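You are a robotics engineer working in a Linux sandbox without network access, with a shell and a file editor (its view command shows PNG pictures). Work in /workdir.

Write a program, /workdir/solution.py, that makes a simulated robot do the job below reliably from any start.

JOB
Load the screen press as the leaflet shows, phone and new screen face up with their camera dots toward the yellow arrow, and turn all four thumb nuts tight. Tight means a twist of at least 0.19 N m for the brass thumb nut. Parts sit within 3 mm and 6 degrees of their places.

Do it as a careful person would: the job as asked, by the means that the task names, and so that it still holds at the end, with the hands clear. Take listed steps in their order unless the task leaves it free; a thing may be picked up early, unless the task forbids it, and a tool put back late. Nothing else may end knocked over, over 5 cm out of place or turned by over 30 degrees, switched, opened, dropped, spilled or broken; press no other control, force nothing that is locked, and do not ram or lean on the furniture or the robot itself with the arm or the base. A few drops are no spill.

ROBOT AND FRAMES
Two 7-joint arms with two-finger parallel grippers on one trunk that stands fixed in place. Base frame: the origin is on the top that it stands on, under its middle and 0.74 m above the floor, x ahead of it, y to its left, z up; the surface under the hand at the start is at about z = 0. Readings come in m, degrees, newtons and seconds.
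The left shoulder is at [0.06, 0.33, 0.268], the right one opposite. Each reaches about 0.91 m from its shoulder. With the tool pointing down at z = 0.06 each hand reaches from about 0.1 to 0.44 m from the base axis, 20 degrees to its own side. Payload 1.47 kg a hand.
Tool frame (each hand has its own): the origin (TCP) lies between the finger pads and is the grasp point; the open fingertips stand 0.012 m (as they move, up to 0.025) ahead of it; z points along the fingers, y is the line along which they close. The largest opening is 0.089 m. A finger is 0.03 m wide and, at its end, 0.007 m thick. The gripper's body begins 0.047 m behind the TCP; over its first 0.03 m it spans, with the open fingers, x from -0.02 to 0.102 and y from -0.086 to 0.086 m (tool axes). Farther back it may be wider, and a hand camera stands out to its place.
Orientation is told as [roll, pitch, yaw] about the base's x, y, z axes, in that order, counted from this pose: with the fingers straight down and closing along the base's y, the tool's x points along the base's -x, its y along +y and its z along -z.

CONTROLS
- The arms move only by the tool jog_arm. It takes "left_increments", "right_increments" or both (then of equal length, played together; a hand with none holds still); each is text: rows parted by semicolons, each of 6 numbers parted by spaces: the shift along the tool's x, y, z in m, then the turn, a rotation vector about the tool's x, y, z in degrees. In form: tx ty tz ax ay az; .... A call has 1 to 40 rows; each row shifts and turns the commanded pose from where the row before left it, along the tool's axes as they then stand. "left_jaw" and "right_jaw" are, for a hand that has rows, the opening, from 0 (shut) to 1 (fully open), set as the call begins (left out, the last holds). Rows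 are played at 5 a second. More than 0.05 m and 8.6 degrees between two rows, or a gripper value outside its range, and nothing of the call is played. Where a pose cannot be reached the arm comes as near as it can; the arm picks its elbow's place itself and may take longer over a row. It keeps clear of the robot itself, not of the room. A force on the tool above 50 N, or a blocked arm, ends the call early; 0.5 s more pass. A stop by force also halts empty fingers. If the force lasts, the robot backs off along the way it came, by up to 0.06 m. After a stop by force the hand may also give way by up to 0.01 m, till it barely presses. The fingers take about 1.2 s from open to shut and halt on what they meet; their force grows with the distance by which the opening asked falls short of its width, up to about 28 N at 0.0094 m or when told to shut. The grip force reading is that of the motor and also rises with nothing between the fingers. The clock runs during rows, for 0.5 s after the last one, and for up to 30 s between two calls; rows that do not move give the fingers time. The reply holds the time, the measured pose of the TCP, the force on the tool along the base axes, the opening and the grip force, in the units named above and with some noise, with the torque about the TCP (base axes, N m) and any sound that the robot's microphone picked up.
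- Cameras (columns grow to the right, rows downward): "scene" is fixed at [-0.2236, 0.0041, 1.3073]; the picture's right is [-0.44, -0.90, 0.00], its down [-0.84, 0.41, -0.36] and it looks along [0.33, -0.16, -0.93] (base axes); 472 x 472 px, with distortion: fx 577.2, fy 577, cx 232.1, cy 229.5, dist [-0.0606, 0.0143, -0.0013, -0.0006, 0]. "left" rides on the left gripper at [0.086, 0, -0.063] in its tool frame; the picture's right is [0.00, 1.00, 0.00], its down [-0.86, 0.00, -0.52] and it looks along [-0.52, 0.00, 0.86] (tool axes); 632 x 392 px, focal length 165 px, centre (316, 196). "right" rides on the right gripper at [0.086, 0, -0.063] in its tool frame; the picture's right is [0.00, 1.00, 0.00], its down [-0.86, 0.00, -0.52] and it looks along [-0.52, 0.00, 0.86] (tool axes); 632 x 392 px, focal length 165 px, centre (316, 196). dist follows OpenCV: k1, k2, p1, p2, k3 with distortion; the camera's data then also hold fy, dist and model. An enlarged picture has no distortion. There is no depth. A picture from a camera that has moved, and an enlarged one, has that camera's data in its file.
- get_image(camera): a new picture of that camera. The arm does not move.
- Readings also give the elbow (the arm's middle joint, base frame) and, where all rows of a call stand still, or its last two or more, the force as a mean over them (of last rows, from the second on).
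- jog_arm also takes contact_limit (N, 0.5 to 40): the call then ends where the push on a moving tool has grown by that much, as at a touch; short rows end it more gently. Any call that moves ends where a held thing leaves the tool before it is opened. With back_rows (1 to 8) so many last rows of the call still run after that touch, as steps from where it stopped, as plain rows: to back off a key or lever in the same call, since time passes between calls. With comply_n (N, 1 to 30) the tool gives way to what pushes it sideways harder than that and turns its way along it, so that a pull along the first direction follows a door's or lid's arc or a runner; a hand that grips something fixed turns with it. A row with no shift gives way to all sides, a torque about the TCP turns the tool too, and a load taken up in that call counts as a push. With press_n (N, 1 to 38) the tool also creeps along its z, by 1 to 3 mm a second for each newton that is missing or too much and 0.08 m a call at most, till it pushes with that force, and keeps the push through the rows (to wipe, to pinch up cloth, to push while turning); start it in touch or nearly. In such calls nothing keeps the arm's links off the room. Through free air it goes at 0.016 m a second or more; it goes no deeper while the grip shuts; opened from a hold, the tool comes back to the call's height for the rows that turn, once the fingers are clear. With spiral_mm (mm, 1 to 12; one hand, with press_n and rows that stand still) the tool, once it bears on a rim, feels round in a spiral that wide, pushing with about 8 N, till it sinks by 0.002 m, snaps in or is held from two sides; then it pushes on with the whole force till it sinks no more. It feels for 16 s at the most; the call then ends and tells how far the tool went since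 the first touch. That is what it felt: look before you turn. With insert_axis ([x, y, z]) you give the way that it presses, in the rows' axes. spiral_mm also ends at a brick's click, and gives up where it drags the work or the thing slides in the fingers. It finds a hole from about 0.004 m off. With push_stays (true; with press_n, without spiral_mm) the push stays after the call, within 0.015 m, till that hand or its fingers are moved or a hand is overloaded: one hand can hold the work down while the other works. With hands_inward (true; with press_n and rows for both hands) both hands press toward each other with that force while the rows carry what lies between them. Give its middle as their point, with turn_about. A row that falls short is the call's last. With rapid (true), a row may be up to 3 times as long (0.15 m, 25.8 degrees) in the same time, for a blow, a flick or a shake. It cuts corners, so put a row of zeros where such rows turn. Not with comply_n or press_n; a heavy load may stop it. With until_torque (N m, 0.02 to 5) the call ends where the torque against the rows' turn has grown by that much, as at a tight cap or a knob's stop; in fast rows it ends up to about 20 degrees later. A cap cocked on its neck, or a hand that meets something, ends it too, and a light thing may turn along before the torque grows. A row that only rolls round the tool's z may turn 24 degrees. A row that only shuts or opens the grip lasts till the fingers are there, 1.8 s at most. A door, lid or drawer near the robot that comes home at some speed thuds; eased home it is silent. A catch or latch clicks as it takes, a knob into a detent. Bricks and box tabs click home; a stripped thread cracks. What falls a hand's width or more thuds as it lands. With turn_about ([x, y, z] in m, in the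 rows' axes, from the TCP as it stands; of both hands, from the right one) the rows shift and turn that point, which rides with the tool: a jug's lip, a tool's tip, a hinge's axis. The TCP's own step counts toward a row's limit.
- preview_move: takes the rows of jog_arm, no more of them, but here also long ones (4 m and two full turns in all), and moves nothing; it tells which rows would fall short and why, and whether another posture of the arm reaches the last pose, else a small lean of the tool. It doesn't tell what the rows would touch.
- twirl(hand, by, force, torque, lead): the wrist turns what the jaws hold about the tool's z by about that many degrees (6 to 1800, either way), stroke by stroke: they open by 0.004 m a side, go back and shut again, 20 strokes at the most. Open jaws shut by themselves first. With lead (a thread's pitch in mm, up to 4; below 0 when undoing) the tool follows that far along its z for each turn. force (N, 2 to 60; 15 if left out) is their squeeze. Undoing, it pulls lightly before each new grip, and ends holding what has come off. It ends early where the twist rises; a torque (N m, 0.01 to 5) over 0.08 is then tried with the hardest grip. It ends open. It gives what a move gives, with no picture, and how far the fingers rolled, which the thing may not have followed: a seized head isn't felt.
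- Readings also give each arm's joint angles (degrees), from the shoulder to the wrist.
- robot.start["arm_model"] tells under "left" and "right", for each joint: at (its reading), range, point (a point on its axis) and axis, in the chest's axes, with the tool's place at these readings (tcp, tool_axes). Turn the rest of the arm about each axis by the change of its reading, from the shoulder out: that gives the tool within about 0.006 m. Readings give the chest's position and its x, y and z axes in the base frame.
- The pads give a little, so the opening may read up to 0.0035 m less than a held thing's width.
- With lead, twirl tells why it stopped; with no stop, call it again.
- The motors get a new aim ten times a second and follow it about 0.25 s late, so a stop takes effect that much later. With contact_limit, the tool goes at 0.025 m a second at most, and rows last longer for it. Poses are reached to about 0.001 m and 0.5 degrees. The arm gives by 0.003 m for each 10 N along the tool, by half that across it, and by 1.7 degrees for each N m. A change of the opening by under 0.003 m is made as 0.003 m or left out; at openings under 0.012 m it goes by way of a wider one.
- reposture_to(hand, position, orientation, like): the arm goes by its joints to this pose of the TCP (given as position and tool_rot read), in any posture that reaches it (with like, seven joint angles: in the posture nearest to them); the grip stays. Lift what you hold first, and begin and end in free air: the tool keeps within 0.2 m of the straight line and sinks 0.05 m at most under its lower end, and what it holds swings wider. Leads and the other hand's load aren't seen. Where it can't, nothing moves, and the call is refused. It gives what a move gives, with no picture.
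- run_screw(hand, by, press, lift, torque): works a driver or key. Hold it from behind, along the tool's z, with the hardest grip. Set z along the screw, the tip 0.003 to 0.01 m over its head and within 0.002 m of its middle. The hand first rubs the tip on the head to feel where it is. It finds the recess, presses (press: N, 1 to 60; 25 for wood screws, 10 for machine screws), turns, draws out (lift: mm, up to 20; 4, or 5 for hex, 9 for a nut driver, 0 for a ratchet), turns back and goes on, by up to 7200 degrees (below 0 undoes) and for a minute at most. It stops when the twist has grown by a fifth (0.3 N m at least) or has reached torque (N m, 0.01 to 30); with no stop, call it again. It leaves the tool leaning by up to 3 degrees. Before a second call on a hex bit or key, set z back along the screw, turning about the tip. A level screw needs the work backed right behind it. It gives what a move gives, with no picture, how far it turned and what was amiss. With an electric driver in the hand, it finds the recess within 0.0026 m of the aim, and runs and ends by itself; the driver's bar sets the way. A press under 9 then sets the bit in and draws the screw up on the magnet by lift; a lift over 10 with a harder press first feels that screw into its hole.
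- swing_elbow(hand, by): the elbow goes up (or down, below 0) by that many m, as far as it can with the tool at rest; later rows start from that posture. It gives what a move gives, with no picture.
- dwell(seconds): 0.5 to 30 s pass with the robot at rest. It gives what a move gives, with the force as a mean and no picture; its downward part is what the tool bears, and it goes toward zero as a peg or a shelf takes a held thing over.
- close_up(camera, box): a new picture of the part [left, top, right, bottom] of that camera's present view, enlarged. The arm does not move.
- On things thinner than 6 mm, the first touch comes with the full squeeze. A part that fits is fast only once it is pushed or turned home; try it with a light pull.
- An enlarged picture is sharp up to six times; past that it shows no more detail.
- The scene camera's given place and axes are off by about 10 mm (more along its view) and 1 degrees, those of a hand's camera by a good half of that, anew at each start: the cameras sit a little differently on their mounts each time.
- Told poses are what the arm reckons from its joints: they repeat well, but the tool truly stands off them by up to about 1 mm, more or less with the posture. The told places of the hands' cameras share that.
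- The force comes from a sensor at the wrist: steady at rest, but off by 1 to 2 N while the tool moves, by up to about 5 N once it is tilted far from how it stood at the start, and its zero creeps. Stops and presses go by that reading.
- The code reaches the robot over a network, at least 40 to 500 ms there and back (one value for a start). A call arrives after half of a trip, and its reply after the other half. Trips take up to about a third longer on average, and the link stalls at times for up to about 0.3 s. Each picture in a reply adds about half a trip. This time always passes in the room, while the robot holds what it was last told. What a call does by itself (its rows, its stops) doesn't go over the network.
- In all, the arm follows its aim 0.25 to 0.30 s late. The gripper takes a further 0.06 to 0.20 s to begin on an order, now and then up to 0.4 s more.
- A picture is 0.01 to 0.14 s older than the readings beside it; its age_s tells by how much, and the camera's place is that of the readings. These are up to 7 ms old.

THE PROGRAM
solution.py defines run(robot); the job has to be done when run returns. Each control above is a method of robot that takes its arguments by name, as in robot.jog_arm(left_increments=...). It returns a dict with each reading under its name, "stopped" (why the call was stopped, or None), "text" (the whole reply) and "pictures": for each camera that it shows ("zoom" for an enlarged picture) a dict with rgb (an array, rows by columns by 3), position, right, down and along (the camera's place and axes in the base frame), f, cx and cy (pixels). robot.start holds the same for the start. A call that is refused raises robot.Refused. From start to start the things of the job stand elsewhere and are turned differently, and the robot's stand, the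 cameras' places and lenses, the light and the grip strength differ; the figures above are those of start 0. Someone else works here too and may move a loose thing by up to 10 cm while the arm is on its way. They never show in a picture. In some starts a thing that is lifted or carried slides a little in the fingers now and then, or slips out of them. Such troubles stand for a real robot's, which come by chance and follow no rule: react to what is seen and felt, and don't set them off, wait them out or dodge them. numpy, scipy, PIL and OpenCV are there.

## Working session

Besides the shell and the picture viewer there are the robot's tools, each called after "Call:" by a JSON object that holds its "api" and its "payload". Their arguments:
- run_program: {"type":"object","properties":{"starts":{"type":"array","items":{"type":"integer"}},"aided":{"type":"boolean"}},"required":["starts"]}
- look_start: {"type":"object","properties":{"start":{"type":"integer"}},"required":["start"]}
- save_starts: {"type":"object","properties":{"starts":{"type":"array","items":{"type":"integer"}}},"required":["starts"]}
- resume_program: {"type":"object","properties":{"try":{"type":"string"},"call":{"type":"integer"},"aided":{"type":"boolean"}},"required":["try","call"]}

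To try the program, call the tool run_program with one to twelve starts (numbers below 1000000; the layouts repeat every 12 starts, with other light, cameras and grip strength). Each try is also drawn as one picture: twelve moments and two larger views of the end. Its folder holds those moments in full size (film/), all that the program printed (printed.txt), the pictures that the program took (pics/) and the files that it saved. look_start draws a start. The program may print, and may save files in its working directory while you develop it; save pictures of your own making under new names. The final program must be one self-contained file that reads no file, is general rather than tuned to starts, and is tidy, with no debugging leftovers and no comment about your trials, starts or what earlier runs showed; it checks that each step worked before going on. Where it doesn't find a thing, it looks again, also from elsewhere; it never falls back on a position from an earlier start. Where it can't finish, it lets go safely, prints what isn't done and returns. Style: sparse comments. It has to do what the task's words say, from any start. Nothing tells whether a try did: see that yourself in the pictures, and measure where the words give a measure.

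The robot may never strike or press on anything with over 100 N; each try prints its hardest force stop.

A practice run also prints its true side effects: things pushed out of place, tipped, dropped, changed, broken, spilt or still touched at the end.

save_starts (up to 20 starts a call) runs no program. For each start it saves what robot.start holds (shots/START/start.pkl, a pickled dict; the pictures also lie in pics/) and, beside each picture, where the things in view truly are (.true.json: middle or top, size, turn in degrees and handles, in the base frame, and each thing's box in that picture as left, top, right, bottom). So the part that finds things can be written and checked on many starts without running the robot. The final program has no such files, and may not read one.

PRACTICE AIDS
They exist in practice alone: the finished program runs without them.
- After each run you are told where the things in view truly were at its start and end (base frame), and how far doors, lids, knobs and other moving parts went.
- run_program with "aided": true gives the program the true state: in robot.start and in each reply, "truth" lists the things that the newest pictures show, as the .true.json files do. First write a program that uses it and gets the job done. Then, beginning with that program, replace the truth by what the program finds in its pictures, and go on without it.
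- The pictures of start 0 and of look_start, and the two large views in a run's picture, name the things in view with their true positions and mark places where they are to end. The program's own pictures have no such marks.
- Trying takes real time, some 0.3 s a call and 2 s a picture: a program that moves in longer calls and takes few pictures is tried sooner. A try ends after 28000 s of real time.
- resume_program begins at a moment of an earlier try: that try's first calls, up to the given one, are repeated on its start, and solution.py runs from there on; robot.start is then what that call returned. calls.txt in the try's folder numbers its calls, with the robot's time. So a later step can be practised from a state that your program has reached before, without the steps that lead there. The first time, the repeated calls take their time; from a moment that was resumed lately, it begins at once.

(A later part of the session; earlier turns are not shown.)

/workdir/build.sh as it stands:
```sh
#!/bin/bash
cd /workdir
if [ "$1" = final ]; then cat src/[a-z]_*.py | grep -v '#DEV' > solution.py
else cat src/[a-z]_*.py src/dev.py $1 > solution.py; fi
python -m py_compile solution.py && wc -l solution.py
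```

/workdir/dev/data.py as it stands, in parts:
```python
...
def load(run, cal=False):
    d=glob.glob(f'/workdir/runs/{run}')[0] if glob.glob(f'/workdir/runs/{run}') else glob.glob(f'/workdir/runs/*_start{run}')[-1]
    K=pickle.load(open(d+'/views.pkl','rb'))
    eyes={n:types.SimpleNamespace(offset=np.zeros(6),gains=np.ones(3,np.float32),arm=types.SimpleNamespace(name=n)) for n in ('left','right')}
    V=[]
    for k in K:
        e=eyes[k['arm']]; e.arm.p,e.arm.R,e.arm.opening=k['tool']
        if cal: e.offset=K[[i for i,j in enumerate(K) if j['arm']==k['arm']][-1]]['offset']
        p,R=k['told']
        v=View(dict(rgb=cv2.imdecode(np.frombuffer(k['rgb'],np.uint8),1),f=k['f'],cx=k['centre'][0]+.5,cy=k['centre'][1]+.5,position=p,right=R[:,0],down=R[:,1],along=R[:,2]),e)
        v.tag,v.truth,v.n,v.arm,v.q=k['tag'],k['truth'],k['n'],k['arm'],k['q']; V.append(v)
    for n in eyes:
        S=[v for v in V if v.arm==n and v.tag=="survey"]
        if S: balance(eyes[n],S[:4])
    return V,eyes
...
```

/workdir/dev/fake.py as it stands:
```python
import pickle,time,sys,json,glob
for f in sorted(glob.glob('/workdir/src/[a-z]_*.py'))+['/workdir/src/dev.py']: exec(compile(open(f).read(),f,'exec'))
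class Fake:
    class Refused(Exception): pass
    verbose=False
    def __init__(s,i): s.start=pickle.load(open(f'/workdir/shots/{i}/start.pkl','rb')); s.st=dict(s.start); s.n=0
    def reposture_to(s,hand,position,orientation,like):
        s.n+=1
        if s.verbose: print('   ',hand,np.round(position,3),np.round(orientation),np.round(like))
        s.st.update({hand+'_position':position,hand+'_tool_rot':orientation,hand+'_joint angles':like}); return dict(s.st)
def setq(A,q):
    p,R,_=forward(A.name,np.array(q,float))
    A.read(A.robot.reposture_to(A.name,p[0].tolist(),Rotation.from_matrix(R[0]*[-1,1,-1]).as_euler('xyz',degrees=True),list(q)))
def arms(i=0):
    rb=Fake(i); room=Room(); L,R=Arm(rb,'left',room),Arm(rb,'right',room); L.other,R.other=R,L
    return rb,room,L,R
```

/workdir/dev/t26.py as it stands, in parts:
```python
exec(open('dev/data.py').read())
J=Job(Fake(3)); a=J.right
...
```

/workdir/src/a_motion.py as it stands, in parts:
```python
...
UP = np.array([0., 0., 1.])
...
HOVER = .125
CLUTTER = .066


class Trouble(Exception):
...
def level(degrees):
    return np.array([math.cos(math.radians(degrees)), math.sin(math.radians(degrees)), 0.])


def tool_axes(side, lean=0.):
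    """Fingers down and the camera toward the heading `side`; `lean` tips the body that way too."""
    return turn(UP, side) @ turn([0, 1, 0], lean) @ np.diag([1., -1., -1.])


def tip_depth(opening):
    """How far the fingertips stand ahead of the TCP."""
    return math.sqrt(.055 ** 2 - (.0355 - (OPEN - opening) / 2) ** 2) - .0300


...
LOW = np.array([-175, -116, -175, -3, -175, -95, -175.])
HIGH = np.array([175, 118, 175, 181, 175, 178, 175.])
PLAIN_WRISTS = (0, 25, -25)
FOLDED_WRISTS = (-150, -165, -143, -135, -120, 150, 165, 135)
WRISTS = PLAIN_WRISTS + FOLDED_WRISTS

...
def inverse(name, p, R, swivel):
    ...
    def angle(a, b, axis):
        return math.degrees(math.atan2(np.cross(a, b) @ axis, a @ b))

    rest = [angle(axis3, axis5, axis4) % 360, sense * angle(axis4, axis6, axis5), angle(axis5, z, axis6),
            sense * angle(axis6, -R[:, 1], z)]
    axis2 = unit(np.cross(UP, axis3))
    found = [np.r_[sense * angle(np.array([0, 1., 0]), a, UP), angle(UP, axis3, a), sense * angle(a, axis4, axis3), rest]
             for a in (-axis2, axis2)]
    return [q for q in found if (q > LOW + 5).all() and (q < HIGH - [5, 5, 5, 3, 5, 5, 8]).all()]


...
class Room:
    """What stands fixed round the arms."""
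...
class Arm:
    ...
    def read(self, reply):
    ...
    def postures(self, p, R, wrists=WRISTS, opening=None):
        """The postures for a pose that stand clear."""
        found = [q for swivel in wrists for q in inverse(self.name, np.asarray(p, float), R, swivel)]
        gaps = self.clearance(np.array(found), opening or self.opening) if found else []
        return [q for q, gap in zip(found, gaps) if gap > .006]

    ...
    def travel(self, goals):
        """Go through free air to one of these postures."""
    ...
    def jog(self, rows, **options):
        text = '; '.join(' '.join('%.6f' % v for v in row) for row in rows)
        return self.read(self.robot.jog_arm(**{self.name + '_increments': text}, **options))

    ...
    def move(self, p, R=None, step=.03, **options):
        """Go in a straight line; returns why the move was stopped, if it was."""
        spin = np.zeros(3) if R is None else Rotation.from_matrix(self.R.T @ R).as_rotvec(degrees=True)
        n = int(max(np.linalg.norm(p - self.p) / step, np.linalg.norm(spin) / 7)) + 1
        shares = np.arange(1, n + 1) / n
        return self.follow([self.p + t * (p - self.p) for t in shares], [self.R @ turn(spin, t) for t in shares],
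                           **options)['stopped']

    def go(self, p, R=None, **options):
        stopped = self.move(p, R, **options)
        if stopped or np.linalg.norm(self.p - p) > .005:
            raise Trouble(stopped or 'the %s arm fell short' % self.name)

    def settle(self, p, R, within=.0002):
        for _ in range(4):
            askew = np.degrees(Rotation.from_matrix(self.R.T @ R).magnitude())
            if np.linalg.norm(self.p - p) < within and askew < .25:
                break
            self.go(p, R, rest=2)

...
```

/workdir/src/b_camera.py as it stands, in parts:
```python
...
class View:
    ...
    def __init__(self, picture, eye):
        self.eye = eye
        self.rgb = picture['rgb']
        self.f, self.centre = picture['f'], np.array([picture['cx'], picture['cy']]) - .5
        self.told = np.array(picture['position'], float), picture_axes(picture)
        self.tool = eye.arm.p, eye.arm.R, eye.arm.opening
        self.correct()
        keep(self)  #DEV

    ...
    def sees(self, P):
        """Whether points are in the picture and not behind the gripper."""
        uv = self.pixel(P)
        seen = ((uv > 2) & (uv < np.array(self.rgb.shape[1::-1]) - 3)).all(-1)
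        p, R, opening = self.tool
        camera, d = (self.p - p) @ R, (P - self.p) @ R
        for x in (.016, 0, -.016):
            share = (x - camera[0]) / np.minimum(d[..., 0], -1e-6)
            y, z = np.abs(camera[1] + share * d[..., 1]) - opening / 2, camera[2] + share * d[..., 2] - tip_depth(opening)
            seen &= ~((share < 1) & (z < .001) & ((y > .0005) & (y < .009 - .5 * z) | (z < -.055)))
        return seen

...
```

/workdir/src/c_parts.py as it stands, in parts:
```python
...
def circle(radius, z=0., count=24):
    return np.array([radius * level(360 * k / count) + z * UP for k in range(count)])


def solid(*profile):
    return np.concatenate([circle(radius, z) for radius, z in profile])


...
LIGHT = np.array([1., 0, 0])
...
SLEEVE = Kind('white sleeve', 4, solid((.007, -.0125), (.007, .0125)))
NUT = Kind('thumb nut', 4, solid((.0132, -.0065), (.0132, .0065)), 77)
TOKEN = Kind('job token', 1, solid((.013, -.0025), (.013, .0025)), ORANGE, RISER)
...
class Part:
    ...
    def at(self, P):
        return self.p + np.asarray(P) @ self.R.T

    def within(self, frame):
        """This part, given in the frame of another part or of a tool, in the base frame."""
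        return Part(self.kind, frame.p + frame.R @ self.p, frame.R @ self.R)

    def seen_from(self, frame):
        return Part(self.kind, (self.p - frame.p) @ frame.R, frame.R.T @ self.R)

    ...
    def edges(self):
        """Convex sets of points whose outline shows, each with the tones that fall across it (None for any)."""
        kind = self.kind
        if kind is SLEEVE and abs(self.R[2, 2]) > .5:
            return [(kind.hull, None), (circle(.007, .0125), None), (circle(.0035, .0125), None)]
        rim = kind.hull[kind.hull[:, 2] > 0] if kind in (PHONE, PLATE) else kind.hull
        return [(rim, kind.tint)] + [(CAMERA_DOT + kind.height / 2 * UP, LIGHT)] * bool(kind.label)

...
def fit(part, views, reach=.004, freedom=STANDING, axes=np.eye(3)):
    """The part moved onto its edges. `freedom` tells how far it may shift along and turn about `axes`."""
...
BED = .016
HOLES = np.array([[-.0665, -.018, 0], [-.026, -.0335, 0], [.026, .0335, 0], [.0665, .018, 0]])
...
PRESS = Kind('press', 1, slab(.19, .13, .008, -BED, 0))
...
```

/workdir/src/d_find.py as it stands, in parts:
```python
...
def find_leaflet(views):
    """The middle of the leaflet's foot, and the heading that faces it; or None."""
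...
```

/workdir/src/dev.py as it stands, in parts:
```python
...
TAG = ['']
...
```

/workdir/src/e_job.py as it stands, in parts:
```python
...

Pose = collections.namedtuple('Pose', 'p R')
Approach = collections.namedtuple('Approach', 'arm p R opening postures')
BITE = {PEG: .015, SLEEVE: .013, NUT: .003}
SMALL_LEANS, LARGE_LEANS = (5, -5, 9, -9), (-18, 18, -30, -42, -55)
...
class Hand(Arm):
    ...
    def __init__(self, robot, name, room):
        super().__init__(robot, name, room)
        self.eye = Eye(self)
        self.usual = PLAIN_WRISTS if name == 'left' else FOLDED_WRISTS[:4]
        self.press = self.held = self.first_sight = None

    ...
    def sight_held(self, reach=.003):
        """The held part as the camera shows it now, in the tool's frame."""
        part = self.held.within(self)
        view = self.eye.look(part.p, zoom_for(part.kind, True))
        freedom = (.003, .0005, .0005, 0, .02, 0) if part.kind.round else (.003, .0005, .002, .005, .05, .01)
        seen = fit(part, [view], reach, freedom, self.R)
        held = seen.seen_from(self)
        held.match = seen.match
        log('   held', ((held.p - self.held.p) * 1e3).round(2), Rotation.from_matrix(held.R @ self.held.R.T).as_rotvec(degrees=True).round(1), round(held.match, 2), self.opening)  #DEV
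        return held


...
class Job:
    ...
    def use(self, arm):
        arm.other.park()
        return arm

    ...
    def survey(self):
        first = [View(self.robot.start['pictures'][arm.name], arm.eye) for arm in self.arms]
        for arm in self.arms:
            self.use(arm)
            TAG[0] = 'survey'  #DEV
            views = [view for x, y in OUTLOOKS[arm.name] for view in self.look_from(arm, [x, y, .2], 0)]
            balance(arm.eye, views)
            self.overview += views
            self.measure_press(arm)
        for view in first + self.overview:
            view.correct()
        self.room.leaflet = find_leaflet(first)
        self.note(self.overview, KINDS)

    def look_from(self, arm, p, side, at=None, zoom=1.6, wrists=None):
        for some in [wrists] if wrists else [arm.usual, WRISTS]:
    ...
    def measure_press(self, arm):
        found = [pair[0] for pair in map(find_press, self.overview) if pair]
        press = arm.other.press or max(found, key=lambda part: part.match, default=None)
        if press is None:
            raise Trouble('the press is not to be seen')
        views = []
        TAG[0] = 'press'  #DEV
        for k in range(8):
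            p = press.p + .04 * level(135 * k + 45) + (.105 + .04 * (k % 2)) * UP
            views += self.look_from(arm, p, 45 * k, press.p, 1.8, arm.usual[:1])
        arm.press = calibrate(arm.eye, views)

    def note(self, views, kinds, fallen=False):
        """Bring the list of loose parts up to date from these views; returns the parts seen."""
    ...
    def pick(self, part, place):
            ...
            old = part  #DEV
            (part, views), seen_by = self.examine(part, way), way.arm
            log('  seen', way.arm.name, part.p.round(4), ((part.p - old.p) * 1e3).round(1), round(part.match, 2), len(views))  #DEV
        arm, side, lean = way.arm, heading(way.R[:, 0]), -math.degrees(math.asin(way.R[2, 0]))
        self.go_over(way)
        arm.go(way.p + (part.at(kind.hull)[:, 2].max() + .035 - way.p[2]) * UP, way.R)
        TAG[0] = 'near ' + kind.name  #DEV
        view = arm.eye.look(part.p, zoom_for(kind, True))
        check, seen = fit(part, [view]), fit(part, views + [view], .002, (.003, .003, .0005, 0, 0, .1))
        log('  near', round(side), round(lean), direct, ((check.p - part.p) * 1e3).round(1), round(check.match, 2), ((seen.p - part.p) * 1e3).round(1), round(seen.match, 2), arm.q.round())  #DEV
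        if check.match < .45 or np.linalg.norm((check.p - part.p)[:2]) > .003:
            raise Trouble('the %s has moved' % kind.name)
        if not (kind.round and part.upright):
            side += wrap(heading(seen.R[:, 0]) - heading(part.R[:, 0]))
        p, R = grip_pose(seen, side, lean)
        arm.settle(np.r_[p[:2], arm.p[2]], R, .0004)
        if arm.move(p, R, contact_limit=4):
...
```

```bash
cd /workdir && tail -45 runs/027_start27/solution.py; cat runs/027_start27/printed.txt | cut -c1-160 | head -70; cat runs/010_start0/printed.txt | cut -c1-420 | grep -i -B1 -A1 'twist\|roll' | head -40; grep -n -B22 -A6 twirl runs/010_start0/solution.py | head -70
```

```text
                for arm in self.arms:
                    self.rise(arm)
                    if arm.held:
                        raise Hopeless('holding')
        raise Hopeless('the %s does not go in' % kind.name)


def run(robot):
    job = Job(robot)
    try:
        job.survey()
        while job.todo:
            job.fit_next()
        for arm in job.arms:
            arm.park()
    except (Trouble, Hopeless) as trouble:
        print('Not done:', trouble)
    finally:  #DEV
        dump()  #DEV


import pickle, time, types, sys
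REFUSAL = 90
np.set_printoptions(precision=4, suppress=True, linewidth=200)
def log(*a): print(*a, flush=True)
KEPT = []
TAG = ['']
def keep(view):
    KEPT.append(dict(n=len(KEPT), tag=TAG[0], arm=view.eye.arm.name, rgb=cv2.imencode('.png', view.rgb)[1].tobytes(), f=view.f, centre=view.centre, told=view.told, tool=view.tool, offset=view.eye.offset.copy(), truth=getattr(view.eye, 'truth', None), q=view.eye.arm.q))
def dump():
    pickle.dump(KEPT, open('views.pkl', 'wb'))

def run(robot):
    room=Room(); A=Arm(robot,'right',room); A.other=Arm(robot,'left',room)
    def show(tag,p,R): print('%-8s'%tag,'%.1f'%A.reply['t'],((A.p-p)*1e3).round(1),Rotation.from_matrix(A.R@R.T).as_rotvec(degrees=True).round(1))
    for p,side in (([.27,-.13,.125],90),([.19,-.22,.125],100)):
        p=np.array(p); R=tool_axes(side)
        A.travel(A.postures(p,R,[-150])); show('swing',p,R)
        for k in range(2): A.jog([np.zeros(6)]); show('zero',p,R)
        for d,kw in ((.02,{}),(.02,{}),(.004,{}),(.002,{}),(.01,dict(contact_limit=3)),(-.003,{}),(.003,dict(contact_limit=3))):
            A.jog([[0,0,d,0,0,0]],**kw); p=p-d*UP; show('dz%.0f'%(d*1e3),p,R)
            if d in (.02,.01): A.jog([np.zeros(6)]); show(' zero',p,R)
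        for d in (.0003,.0003,-.0006):
            A.jog([[d,0,0,0,0,0]]); p=p+d*R[:,0]; show('dx%.1f'%(d*1e3),p,R)
        A.jog([[0,0,-.03,0,0,0]]*2)
swing    114.0 [ 0.3 -0.3  0.2] [ 0.2 -0.2  0.1]
zero     115.0 [ 0.  -0.4  0.1] [ 0.2 -0.2  0.2]
zero     115.9 [ 0.1 -0.4  0.1] [ 0.2 -0.2  0.2]
dz20     116.8 [-1.   0.3 -0.8] [0.1 0.  0.2]
 zero    117.8 [-0.7  0.1 -0.5] [0.  0.  0.2]
dz20     118.7 [-0.3  0.   3.4] [ 0.  -0.1  0.2]
 zero    119.7 [-0.3  0.   3.4] [ 0.  -0.1  0.2]
dz4      120.6 [-0.4  0.   7.4] [-0.1 -0.2  0.2]
dz2      121.5 [-0.4  0.1  9.3] [-0.1 -0.3  0.2]
dz10     122.6 [-0.6 -0.2 19.5] [-0.1 -0.3  0.2]
 zero    123.5 [-0.6 -0.1 19.5] [-0.1 -0.3  0.2]
dz-3     124.5 [-0.6  0.  19.2] [-0.1 -0.3  0.2]
dz3      125.8 [-0.4 -0.4 19.5] [-0.1 -0.3  0.2]
dx0.3    126.7 [ 0.3  0.1 19.4] [-0.1 -0.3  0.2]
dx0.3    127.6 [ 0.3 -0.3 19.4] [-0.1 -0.3  0.2]
dx-0.6   128.6 [ 0.3  0.3 19.4] [-0.1 -0.3  0.2]
swing    131.8 [-0.7 -0.2  0.3] [-0.1  0.1 -0.1]
zero     132.7 [-0.4  0.1  0.4] [-0.1  0.1 -0.1]
zero     133.7 [-0.4  0.1  0.4] [-0.1  0.1 -0.1]
dz20     134.6 [-0.3 -0.1  0.2] [-0.1  0.1 -0.1]
 zero    135.5 [-0.1  0.  -0.1] [-0.1  0.2 -0.1]
dz20     136.5 [0.6 2.4 8.5] [ 0.1  0.3 -0.2]
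 zero    137.4 [1.  2.5 8.3] [ 0.1  0.3 -0.2]
dz4      138.4 [3.  2.4 7.4] [ 0.  -0.2 -0.1]
dz2      139.3 [3.  2.5 9.3] [-0.1 -0.1 -0.1]
dz10     140.4 [ 3.1  2.5 19.4] [-0.1 -0.  -0.2]
 zero    141.3 [ 3.1  2.5 19.4] [-0.1 -0.  -0.1]
dz-3     142.2 [ 3.2  2.3 19.2] [-0.1 -0.1 -0.1]
dz3      143.2 [ 3.   2.5 19.4] [-0.1 -0.  -0.1]
dx0.3    144.1 [ 3.1  2.2 19.4] [-0.1 -0.  -0.1]
dx0.3    145.1 [ 3.1  1.9 19.4] [-0.1 -0.  -0.1]
dx-0.6   146.0 [ 3.   2.5 19.4] [-0.1 -0.  -0.1]
line 153.1 [ 0.2767 -0.223   0.0912] [0.0, 0.3, -135.2] F [-0.1, -0.3, 0.5] T [0.06, -0.01, 0.02] w 0.0264 17.0 ["stopped in row 6 (right hand): the force on the tool changed by as much as was asked; the commanded pose now lies on the row's line, as far along as the tool got"]
twirl 200.9 [ 0.2772 -0.2219  0.0874] [-0.3, -0.4, 44.6] F [0.0, -0.3, -0.2] T [0.05, 0.02, 0.02] w 0.04 0.1 ['fingers rolled: 720.0', 'strokes: 5']
[{'name': 'brass thumb nut', 'centre': [0.277, -0.221, 0.06], 'size': [0.027, 0.027, 0.013], 'yaw': -68.0, 'tilt': 0, 'foot_top_z': [0.053, 0.066]}]
twirl 251.3 [ 0.2769 -0.2218  0.0856] [-0.9, -0.4, 44.3] F [0.1, -0.4, 0.2] T [0.06, 0.03, 0.01] w 0.0384 0.1 ['fingers rolled: 720.0', 'strokes: 5']
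[{'name': 'brass thumb nut', 'centre': [0.277, -0.221, 0.058], 'size': [0.027, 0.027, 0.013], 'yaw': -68.0, 'tilt': 0, 'foot_top_z': [0.051, 0.064]}]
twirl 302.2 [ 0.2763 -0.2224  0.0828] [-1.1, -0.3, 43.6] F [0.2, -0.3, 0.0] T [0.05, 0.03, 0.0] w 0.0384 0.0 ['fingers rolled: 720.0', 'strokes: 5']
[{'name': 'brass thumb nut', 'centre': [0.277, -0.221, 0.056], 'size': [0.027, 0.027, 0.013], 'yaw': -68.0, 'tilt': 0, 'foot_top_z': [0.049, 0.062]}]
twirl 338.0 [ 0.2765 -0.2216  0.0825] [1.1, 0.5, -143.7] F [0.4, -0.5, 0.0] T [0.08, 0.06, 0.0] w 0.0384 0.0 ['fingers rolled: 240.0', 'strokes: 4', 'stopped: the twist at the wrist rose to the torque asked for']
[]
--
chest axes: [[1.0, 0.0, 0.0], [0.0, 1.0, 0.0], [0.0, 0.0, 1.0]]
fingers rolled: 240.0
strokes: 4
stopped: the twist at the wrist rose to the torque asked for
99-    if verbose: print("rp",q.round(0),'->',A.q,A.p,r[A.n+'_tool_rot'],'dt',round(r['t']-t0,1),r['stopped'],r['text'].split('chest axes')[-1][55:])
100-def still(A,n=3,**k):
101-    A.play([(A.cp,A.cR)]*n,**k)
102-def tip(w): return .012+math.sqrt(.055**2-(.035465-(.0889-w)/2)**2)-.042039
103-def line(A,p,step=.02,**k):
104-    p=np.array(p,float); n=int(np.linalg.norm(p-A.cp)/step)+1; a=A.cp.copy()
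105-    r=A.play([(a+(p-a)*i/n,A.cR) for i in range(1,n+1)]+[(p,A.cR)]*2,**k); show(A,'line'); return r
106-def show(A,t):
107-    r=A.r; print(t,round(r['t'],1),A.p,r[A.n+'_tool_rot'],'F',r[A.n+'_force'],'T',r[A.n+'_wrist_torque'],'w',r[A.n+'_opening'],r[A.n+'_grasp_force'],[l for l in r['text'].split('chest axes')[-1].split('\n')[1:]])
108-def grip(A,w,n=6): still(A,n,jaw=w/.0889); show(A,'grip')
109-def run(robot):
110-    L,R=Arm(robot,'left'),Arm(robot,'right')
111-    def PR(x,y,z): return np.array([.2317+x,-.1739+y,z])
112-    show(R,'start')
113-    for dx,dy in ((0,0),(.0005,0),(-.0005,0),(0,.0005),(0,-.0005),(0,-.001),(0,.001)):
114-        line(R,PR(.045+dx,dy,.076),.002); line(R,PR(.045+dx,dy,.06),.001,contact_limit=6)
115-        if R.p[2]<.07: break
116-    grip(R,.026); line(R,PR(.045,0,.12)); grip(R,.045)
117-    rp(R,[.171,-.568,.12],150,0); line(R,[.171,-.568,.003+.0248]); grip(R,.02); R.zoom(R.p-[0,0,.025],5); line(R,[.171,-.568,.12])
118-    H=PR(.045,-.049,0)
119-    rp(R,H+[0,0,.12],-135,0); line(R,H+[0,0,.095]); R.zoom(R.p-[0,0,.025],5); line(R,H+[0,0,.07],.001,contact_limit=4); R.zoom(R.p-[0,0,.025],5)
120-    for i in range(4):
121:        r=R.take(robot.twirl(hand='right',by=720,force=15,torque=.25,lead=1.0)); show(R,'twirl'); z=robot.get_image(camera='right'); print([t for t in z['truth'] if 'nut' in t['name']]); R.zoom(R.p-[0,0,.025],5)
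122-    print(r['text'])
```

```bash
cd /workdir && cat > /tmp/m.py <<'E'

def run(robot):
    room=Room(); A=Arm(robot,'right',room); A.other=Arm(robot,'left',room)
    def show(tag,p,R): print('%-8s'%tag,'%.1f'%A.reply['t'],((A.p-p)*1e3).round(1),Rotation.from_matrix(A.R@R.T).as_rotvec(degrees=True).round(1),A.force.round(1))
    press=Part(PRESS,[.2311,-.1714,.016]); H=press.at(HOLES[0])
    print(A.p,A.opening)
    p=np.r_[H[:2],.125]; R=tool_axes(-167)
    A.travel([min(A.postures(p,R,[-150]),key=lambda q:abs(q[0])+abs(q[2]))]); show('swing',p,R); print(A.q)
    r=robot.close_up(camera='right',box=[200,100,400,224]); print([k for k in r if 'left' not in k]); A.read(r); show('pic',p,R)
    A.read(robot.dwell(seconds=.5)); show('dwell',p,R)
    for k in range(12):
        A.jog([[.0001,0,0,0,0,0]])
        if k%4==3: show('+.1x4',p,R)
    for k in range(6):
        A.jog([[.005,0,0,0,0,0]]); A.jog([[-.005,0,0,0,0,0]])
        if k%2: show('back',p,R)
    A.read(robot.dwell(seconds=.5)); show('dwell',p,R)
    z=BED+.015+tip_depth(.008)
    for off in ([.002,0],[0,-.003],[-.002,.002]):
        p=np.r_[H[:2]+off,z+.004]
        A.go(p+.01*UP,R); A.settle(p,R); show('entry',H+(z-BED)*UP,R)
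        A.move(p-.008*UP,R,contact_limit=2,rest=0); show('touch',H+(z-BED)*UP,R)
        r=A.jog([np.zeros(6)]*2,press_n=8,spiral_mm=5); show('spiral',H+(z-BED)*UP,R); print(r['text'].split('chest axes')[-1].split('\n')[1:],r['stopped'])
        robot.close_up(camera='right',box=[226,150,406,262])
        A.go(A.p+.014*UP,R)
E
./build.sh /tmp/m.py
```

```text
1364 solution.py
```

Call:
{"api": "resume_program", "payload": {"try": "016_start27", "call": 65}}

```text
start 27: the program crashed; ended at 113 s after 2 calls; force stops 0; side effects: pr peg1 is still touched; picture: runs/028_start27/film.png
truly, at the start (base frame, m): blue bed mat middle [0.149, -0.043, 0.015], turned -99.0 degrees; purple phone body middle [0.164, 0.046, 0.017], turned -99.0 degrees; new glass screen middle [0.185, -0.286, 0.014], turned -90.0 degrees; yellow cushion pad middle [0.185, -0.376, 0.015], turned -90.0 degrees; silver pressure plate middle [0.186, -0.466, 0.017], turned -90.0 degrees; red stop peg middle [0.397, -0.095, 0.016], turned -47.0 degrees; white spacer sleeve middle [0.436, 0.146, 0.012], turned 135.0 degrees; red stop peg middle [0.401, -0.257, 0.016], turned 118.0 degrees; white spacer sleeve middle [0.271, -0.058, 0.012], turned -147.0 degrees; red stop peg middle [0.415, 0.008, 0.016], turned -9.0 degrees; white spacer sleeve middle [0.314, 0.219, 0.012], turned 121.0 degrees; red stop peg middle [0.402, 0.06, 0.016], turned -92.0 degrees; white spacer sleeve middle [0.4, -0.148, 0.012], turned -17.0 degrees; green cross bar middle [0.296, -0.334, 0.017], turned -86.0 degrees; green cross bar middle [0.337, -0.331, 0.017], turned -86.0 degrees; orange job token middle [0.343, 0.159, 0.016], turned -80.0 degrees
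truly, at the end (base frame, m): blue bed mat middle [0.149, -0.043, 0.015], turned -99.0 degrees; purple phone body middle [0.164, 0.046, 0.017], turned -99.0 degrees; new glass screen middle [0.185, -0.286, 0.014], turned -90.0 degrees; yellow cushion pad middle [0.185, -0.376, 0.015], turned -90.0 degrees; silver pressure plate middle [0.186, -0.466, 0.017], turned -90.0 degrees; white spacer sleeve middle [0.436, 0.146, 0.012], turned 135.0 degrees; red stop peg middle [0.164, -0.19, 0.102], turned 71.0 degrees; white spacer sleeve middle [0.271, -0.058, 0.012], turned -147.0 degrees; red stop peg middle [0.415, 0.008, 0.016], turned -9.0 degrees; white spacer sleeve middle [0.314, 0.219, 0.012], turned 121.0 degrees; red stop peg middle [0.402, 0.06, 0.016], turned -92.0 degrees; white spacer sleeve middle [0.4, -0.148, 0.012], turned -17.0 degrees; green cross bar middle [0.296, -0.334, 0.017], turned -86.0 degrees; green cross bar middle [0.337, -0.331, 0.017], turned -86.0 degrees; orange job token middle [0.343, 0.159, 0.016], turned -80.0 degrees; brass thumb nut middle [0.353, -0.447, 0.012], turned 54.0 degrees
[ 0.1647 -0.1896  0.1248] 0.0082
swing    112.1 [ 0.  -0.5  0.4] [-0.1 -0.1 -0.1] [-0.2 -0.3 -0.1]
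[ 98.4 -24.4 -33.7 155.3 161.6 -46.9  67. ]
['stopped', 'text', '3.16 times; it has an f, cx and cy of its own', 'pictures']
Traceback (most recent call last):
  File "solution.py", line 1348, in run
    r=robot.close_up(camera='right',box=[200,100,400,224]); print([k for k in r if 'left' not in k]); A.read(r); show('pic',p,R)
                                                                                                      ~~~~~~^^^
  File "solution.py", line 204, in read
    self.p = np.array(reply[name + '_position'], float)
                      ~~~~~^^^^^^^^^^^^^^^^^^^^
KeyError: 'right_position'
```

```bash
cd /workdir && python - <<'E'
s=open('/tmp/m.py').read()
s=s.replace("r=robot.close_up(camera='right',box=[200,100,400,224]); print([k for k in r if 'left' not in k]); A.read(r); show('pic',p,R)\n","r=A.jog([np.zeros(6)]*3); print([k for k in r if 'left' not in k]); show('zero',p,R)\n")
open('/tmp/m.py','w').write(s)
E
./build.sh /tmp/m.py
```

```text
1364 solution.py
```

Call:
{"api": "resume_program", "payload": {"try": "016_start27", "call": 65}}

```text
start 27: the program ran to its end; ended at 186 s after 55 calls; force stops 0; side effects: pr peg1 is still touched; picture: runs/029_start27/film.png
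truly, at the start (base frame, m): blue bed mat middle [0.149, -0.043, 0.015], turned -99.0 degrees; purple phone body middle [0.164, 0.046, 0.017], turned -99.0 degrees; new glass screen middle [0.185, -0.286, 0.014], turned -90.0 degrees; yellow cushion pad middle [0.185, -0.376, 0.015], turned -90.0 degrees; silver pressure plate middle [0.186, -0.466, 0.017], turned -90.0 degrees; red stop peg middle [0.397, -0.095, 0.016], turned -47.0 degrees; white spacer sleeve middle [0.436, 0.146, 0.012], turned 135.0 degrees; red stop peg middle [0.401, -0.257, 0.016], turned 118.0 degrees; white spacer sleeve middle [0.271, -0.058, 0.012], turned -147.0 degrees; red stop peg middle [0.415, 0.008, 0.016], turned -9.0 degrees; white spacer sleeve middle [0.314, 0.219, 0.012], turned 121.0 degrees; red stop peg middle [0.402, 0.06, 0.016], turned -92.0 degrees; white spacer sleeve middle [0.4, -0.148, 0.012], turned -17.0 degrees; green cross bar middle [0.296, -0.334, 0.017], turned -86.0 degrees; green cross bar middle [0.337, -0.331, 0.017], turned -86.0 degrees; orange job token middle [0.343, 0.159, 0.016], turned -80.0 degrees
truly, at the end (base frame, m): blue bed mat middle [0.149, -0.043, 0.015], turned -99.0 degrees; purple phone body middle [0.164, 0.046, 0.017], turned -99.0 degrees; new glass screen middle [0.185, -0.286, 0.014], turned -90.0 degrees; yellow cushion pad middle [0.185, -0.376, 0.015], turned -90.0 degrees; silver pressure plate middle [0.186, -0.466, 0.017], turned -90.0 degrees; white spacer sleeve middle [0.436, 0.146, 0.012], turned 135.0 degrees; red stop peg middle [0.165, -0.19, 0.036], turned 72.0 degrees; white spacer sleeve middle [0.271, -0.058, 0.012], turned -147.0 degrees; red stop peg middle [0.415, 0.008, 0.016], turned -9.0 degrees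; white spacer sleeve middle [0.314, 0.219, 0.012], turned 121.0 degrees; red stop peg middle [0.402, 0.06, 0.016], turned -92.0 degrees; white spacer sleeve middle [0.4, -0.148, 0.012], turned -17.0 degrees; green cross bar middle [0.296, -0.334, 0.017], turned -86.0 degrees; green cross bar middle [0.337, -0.331, 0.017], turned -86.0 degrees; orange job token middle [0.343, 0.159, 0.016], turned -80.0 degrees; brass thumb nut middle [0.353, -0.447, 0.012], turned 54.0 degrees
[ 0.1647 -0.1896  0.1248] 0.0082
swing    112.1 [ 0.  -0.5  0.4] [-0.1 -0.1 -0.1] [-0.2 -0.3 -0.1]
[ 98.4 -24.4 -33.7 155.3 161.6 -46.9  67. ]
['stopped', 'text', 't', 'right_position', 'right_tool_rot', 'right_force', 'right_mean force', 'right_wrist_torque', 'right_opening', 'right_grasp_force', 'right_joint angles', 'right_elbow', "right joints allow a turn about the tool's z of", 'chest position', 'chest axes', 'pictures']
zero     113.5 [ 0.  -0.5  0.3] [-0.1 -0.1 -0. ] [-0.3 -0.2 -0. ]
dwell    114.7 [ 0.  -0.5  0.3] [-0.1 -0.1 -0. ] [-0.3 -0.2 -0. ]
+.1x4    118.4 [ 0.  -0.5  0.3] [-0.1 -0.1 -0. ] [-0.3 -0.2  0. ]
+.1x4    122.2 [-1.   0.3  0.4] [-0.1 -0.1 -0. ] [-0.2 -0.2  0. ]
+.1x4    125.9 [-1.4 -0.8  0.2] [-0.1 -0.1 -0. ] [-0.2 -0.1  0.1]
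back     129.7 [-1.  -0.6  0. ] [-0.1 -0.1 -0.1] [-0.3 -0.1  0.1]
back     133.5 [-1.3 -0.6 -0.2] [-0.1 -0.1 -0. ] [ 0.  -0.1 -0.1]
back     137.2 [-1.3  0.2 -0.5] [-0.1 -0.1 -0. ] [-0.5 -0.2  0.1]
dwell    138.4 [-1.3 -0.  -0.6] [-0.1 -0.1 -0. ] [-0.2 -0.2  0.1]
entry    145.1 [2.1 0.1 4.5] [-0.1 -0.1 -0. ] [-0.2 -0.1 -0. ]
touch    146.4 [ 1.8 -0.3 -1.6] [ 0.3  0.3 -0. ] [-0.4 -0.2  0.1]
spiral   152.1 [  0.9  -0.  -10.7] [-0.2 -0.2 -0.2] [-1.1 -1.1  7. ]
['stopped in row 2 (right hand): it sank and bears again, or is held from two sides; the commanded pose is now the measured one'] stopped in row 2 (right hand): it sank and bears again, or is held from two sides; the commanded pose is now the measured one
entry    160.1 [ 0.2 -2.3  4. ] [-0.3  0.2 -0.1] [-0.5  0.1  0. ]
touch    161.3 [-0.2 -2.4 -0.8] [ 0.1 -0.1 -0.1] [-0.3 -0.3  1. ]
spiral   166.3 [  1.   -0.9 -10.7] [ 0.4 -0.3 -0.1] [-0.3  0.1  6.4]
['stopped in row 2 (right hand): it sank and bears again, or is held from two sides; the commanded pose is now the measured one'] stopped in row 2 (right hand): it sank and bears again, or is held from two sides; the commanded pose is now the measured one
entry    174.3 [-1.5  2.8  3.3] [ 0.   0.  -0.1] [-0.5 -0.   0.2]
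touch    175.6 [-1.8  1.8 -1.1] [ 0.  0. -0.] [-0.7  0.1  0.7]
spiral   184.5 [  0.7  -1.3 -10.8] [ 0.6 -0.4 -0.1] [-0.6 -0.   7.2]
['stopped in row 2 (right hand): it sank and bears again, or is held from two sides; the commanded pose is now the measured one'] stopped in row 2 (right hand): it sank and bears again, or is held from two sides; the commanded pose is now the measured one
```

```bash
cd /workdir && python - <<'E'
import pickle,glob,collections
c=collections.Counter()
for f in glob.glob('runs/01[23]_start*/things.pkl'):
    for t in pickle.load(open(f,'rb')): c[t['name']]+=1
print(c)
def sub(f,a,b,n=1):
    s=open(f).read(); assert s.count(a)>=1,(f,a); open(f,'w').write(s.replace(a,b) if n==0 else s.replace(a,b,n))
A,B,C,D,J=['src/'+x+'.py' for x in 'a_motion b_camera c_parts d_find e_job'.split()]
sub(A,"""FOLDED_WRISTS = (-150, -165, -143, -135, -120, 150, 165, 135)
WRISTS = PLAIN_WRISTS + FOLDED_WRISTS""","""FOLDED_WRISTS = (-150, -146, -156, -142, -165, -135)
WRISTS = PLAIN_WRISTS + FOLDED_WRISTS + (-120, 150, 165, 135)""")
sub(A,"""    return [q for q in found if (q > LOW + 5).all() and (q < HIGH - [5, 5, 5, 3, 5, 5, 8]).all()]""",
"""    q = min(found, key=lambda q: abs(q[0]) + abs(q[2]))
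    return [q] if (q > LOW + 4).all() and (q < HIGH - [5, 5, 5, 3, 5, 5, 8]).all() else []""")
sub(B,"""        self.tool = eye.arm.p, eye.arm.R, eye.arm.opening
""","""        R = self.told[1] @ eye.axes.T
        self.tool, self.opening = Pose(self.told[0] - R @ eye.place, R), eye.arm.opening
""")
sub(B,"        p, R, opening = self.tool\n","        (p, R), opening = self.tool, self.opening\n")
sub(A,"CLUTTER = .066\n","CLUTTER = .066\nPose = collections.namedtuple('Pose', 'p R')\n")
sub(J,"Pose = collections.namedtuple('Pose', 'p R')\n","")
sub(C,"solid((.0132, -.0065), (.0132, .0065)), 77)","solid((.006, -.0065), (.0132, -.0025), (.0132, .0065)), 77)")
sub(C,"""        rim = kind.hull[""","""        if kind is NUT and self.upright:
            return [(kind.hull, kind.tint), (circle(.003, .0065), -LIGHT)]
        rim = kind.hull[""")
sub(J,"NUT: .003}","NUT: .005}")
sub(J,"FOLDED_WRISTS[:4]","FOLDED_WRISTS")
sub(J,"        held = seen.seen_from(self)\n        held.match","        held = seen.seen_from(view.tool)\n        held.match")
sub(J,"""        seen = fit(part, [view], reach, freedom, self.R)""","""        seen = fit(self.held.within(view.tool), [view], reach, freedom, self.R)""")
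sub(J,"""        for k in range(8):
            p = press.p + .04 * level(135 * k + 45) + (.105 + .04 * (k % 2)) * UP
            views += self.look_from(arm, p, 45 * k, press.p, 1.8, arm.usual[:1])
""","""        for k in range(8):
            for shift in .04 * level(135 * k + 45), .04 * level(45 * k + 180), .05 * level(0), .05 * level(0) + .04 * UP:
                if len(views) <= k:
                    p = press.p + shift + (.105 + .04 * (k % 2)) * UP
                    views += self.look_from(arm, p, 45 * k, press.p, 1.8, arm.usual[:1])
""")
sub(J,"""        for arm in self.arms:
            self.use(arm)
            TAG""","""        self.room.leaflet = find_leaflet(first)
        for arm in self.arms:
            self.use(arm)
            TAG""")
sub(J,"check, seen = fit(part, [view]), fit(","check, seen = fit(part, [view], .004, (.01, .01, .0005, 0, 0, .2)), fit(")
sub('src/dev.py',"tool=view.tool,","tool=(*view.tool,view.opening),")
sub('dev/data.py',"arm=types.SimpleNamespace(name=n)) for n","arm=types.SimpleNamespace(name=n),axes=None,place=None) for n")
sub('dev/data.py',"        p,R=k['told']\n","        p,R=k['told']; e.axes=e.arm.R.T@R; e.place=(p-e.arm.p)@e.arm.R\n")
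E
cat > dev/t27.py <<'E'
exec(open('dev/data.py').read())
LF=pickle.load(open('dev/leaf.pkl','rb'))
def park(self):
    p = np.array([.32, .37, .17] if self.name == 'left' else [.27, -.55, .16])
    setq(self,[q for side in range(0, 360, 45) for q in self.postures(p, tool_axes(side), (0, -150, 150))][0])
s=13
J=Job(Fake(s%12)); J.room.leaflet=LF[s]
for a in J.arms[::-1]: a.press=Part(PRESS,[.232,-.172,.016]); park(a)
for a in J.arms:
    for side in range(0,360,30):
        print(a.name,side,[ (len(a.postures(a.press.p+sh+h*UP,tool_axes(side),a.usual[:1]))) for h in (.105,.145) for sh in [0*UP]+[.04*level(b) for b in range(0,360,90)]],[q.round().tolist() for q in a.postures(a.press.p+.105*UP,tool_axes(side),a.usual[:1])])
E
python dev/t27.py
```

```text
Counter({'red stop peg': 48, 'white spacer sleeve': 48, 'green cross bar': 24, 'brass thumb nut': 13, 'blue bed mat': 12, 'purple phone body': 12, 'new glass screen': 12, 'yellow cushion pad': 12, 'silver pressure plate': 12, 'orange job token': 12})
left 0 [1, 1, 1, 0, 1, 1, 1, 1, 0, 1] [[71.0, 19.0, 0.0, 112.0, -0.0, 50.0, 71.0]]
left 30 [1, 1, 1, 0, 1, 1, 1, 1, 0, 0] [[71.0, 19.0, 0.0, 112.0, -0.0, 50.0, 101.0]]
left 60 [1, 1, 1, 0, 1, 1, 1, 1, 0, 0] [[71.0, 19.0, 0.0, 112.0, -0.0, 50.0, 131.0]]
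left 90 [1, 1, 1, 1, 1, 1, 1, 1, 0, 0] [[71.0, 19.0, 0.0, 112.0, -0.0, 50.0, 161.0]]
left 120 [1, 0, 1, 1, 1, 1, 0, 1, 0, 0] [[71.0, 19.0, 0.0, 112.0, -0.0, 50.0, -169.0]]
left 150 [1, 1, 1, 1, 1, 1, 1, 1, 0, 0] [[71.0, 19.0, 0.0, 112.0, -0.0, 50.0, -139.0]]
left 180 [1, 1, 1, 0, 0, 1, 1, 1, 0, 0] [[71.0, 19.0, 0.0, 112.0, -0.0, 50.0, -109.0]]
left 210 [0, 1, 1, 0, 0, 0, 1, 1, 0, 0] []
left 240 [0, 1, 1, 0, 0, 0, 1, 1, 0, 0] []
left 270 [1, 1, 1, 0, 1, 1, 1, 1, 0, 0] [[71.0, 19.0, 0.0, 112.0, -0.0, 50.0, -19.0]]
left 300 [1, 1, 1, 1, 1, 1, 1, 1, 0, 0] [[71.0, 19.0, 0.0, 112.0, -0.0, 50.0, 11.0]]
left 330 [1, 1, 1, 1, 1, 1, 1, 1, 0, 0] [[71.0, 19.0, 0.0, 112.0, -0.0, 50.0, 41.0]]
right 0 [1, 1, 1, 1, 1, 1, 1, 1, 1, 1] [[-62.0, 19.0, 117.0, 145.0, 156.0, -46.0, -107.0]]
right 30 [1, 1, 1, 1, 1, 1, 1, 1, 1, 1] [[-62.0, 19.0, 117.0, 145.0, 156.0, -46.0, -137.0]]
right 60 [1, 0, 1, 1, 0, 1, 0, 1, 1, 0] [[-62.0, 19.0, 117.0, 145.0, 156.0, -46.0, -167.0]]
right 90 [1, 1, 0, 0, 1, 1, 1, 0, 0, 1] [[-62.0, 19.0, 117.0, 145.0, 156.0, -46.0, 163.0]]
right 120 [1, 1, 1, 1, 1, 1, 1, 1, 1, 1] [[-62.0, 19.0, 117.0, 145.0, 156.0, -46.0, 133.0]]
right 150 [1, 1, 1, 1, 1, 1, 1, 1, 1, 1] [[-62.0, 19.0, 117.0, 145.0, 156.0, -46.0, 103.0]]
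right 180 [1, 1, 1, 1, 1, 1, 1, 1, 1, 1] [[-62.0, 19.0, 117.0, 145.0, 156.0, -46.0, 73.0]]
right 210 [1, 1, 1, 1, 1, 1, 1, 1, 1, 1] [[-62.0, 19.0, 117.0, 145.0, 156.0, -46.0, 43.0]]
right 240 [1, 1, 1, 1, 1, 1, 1, 1, 1, 1] [[-62.0, 19.0, 117.0, 145.0, 156.0, -46.0, 13.0]]
right 270 [1, 1, 1, 1, 1, 1, 1, 1, 1, 1] [[-62.0, 19.0, 117.0, 145.0, 156.0, -46.0, -17.0]]
right 300 [1, 1, 1, 1, 1, 1, 1, 1, 1, 1] [[-62.0, 19.0, 117.0, 145.0, 156.0, -46.0, -47.0]]
right 330 [1, 1, 1, 1, 1, 1, 1, 1, 1, 1] [[-62.0, 19.0, 117.0, 145.0, 156.0, -46.0, -77.0]]
```

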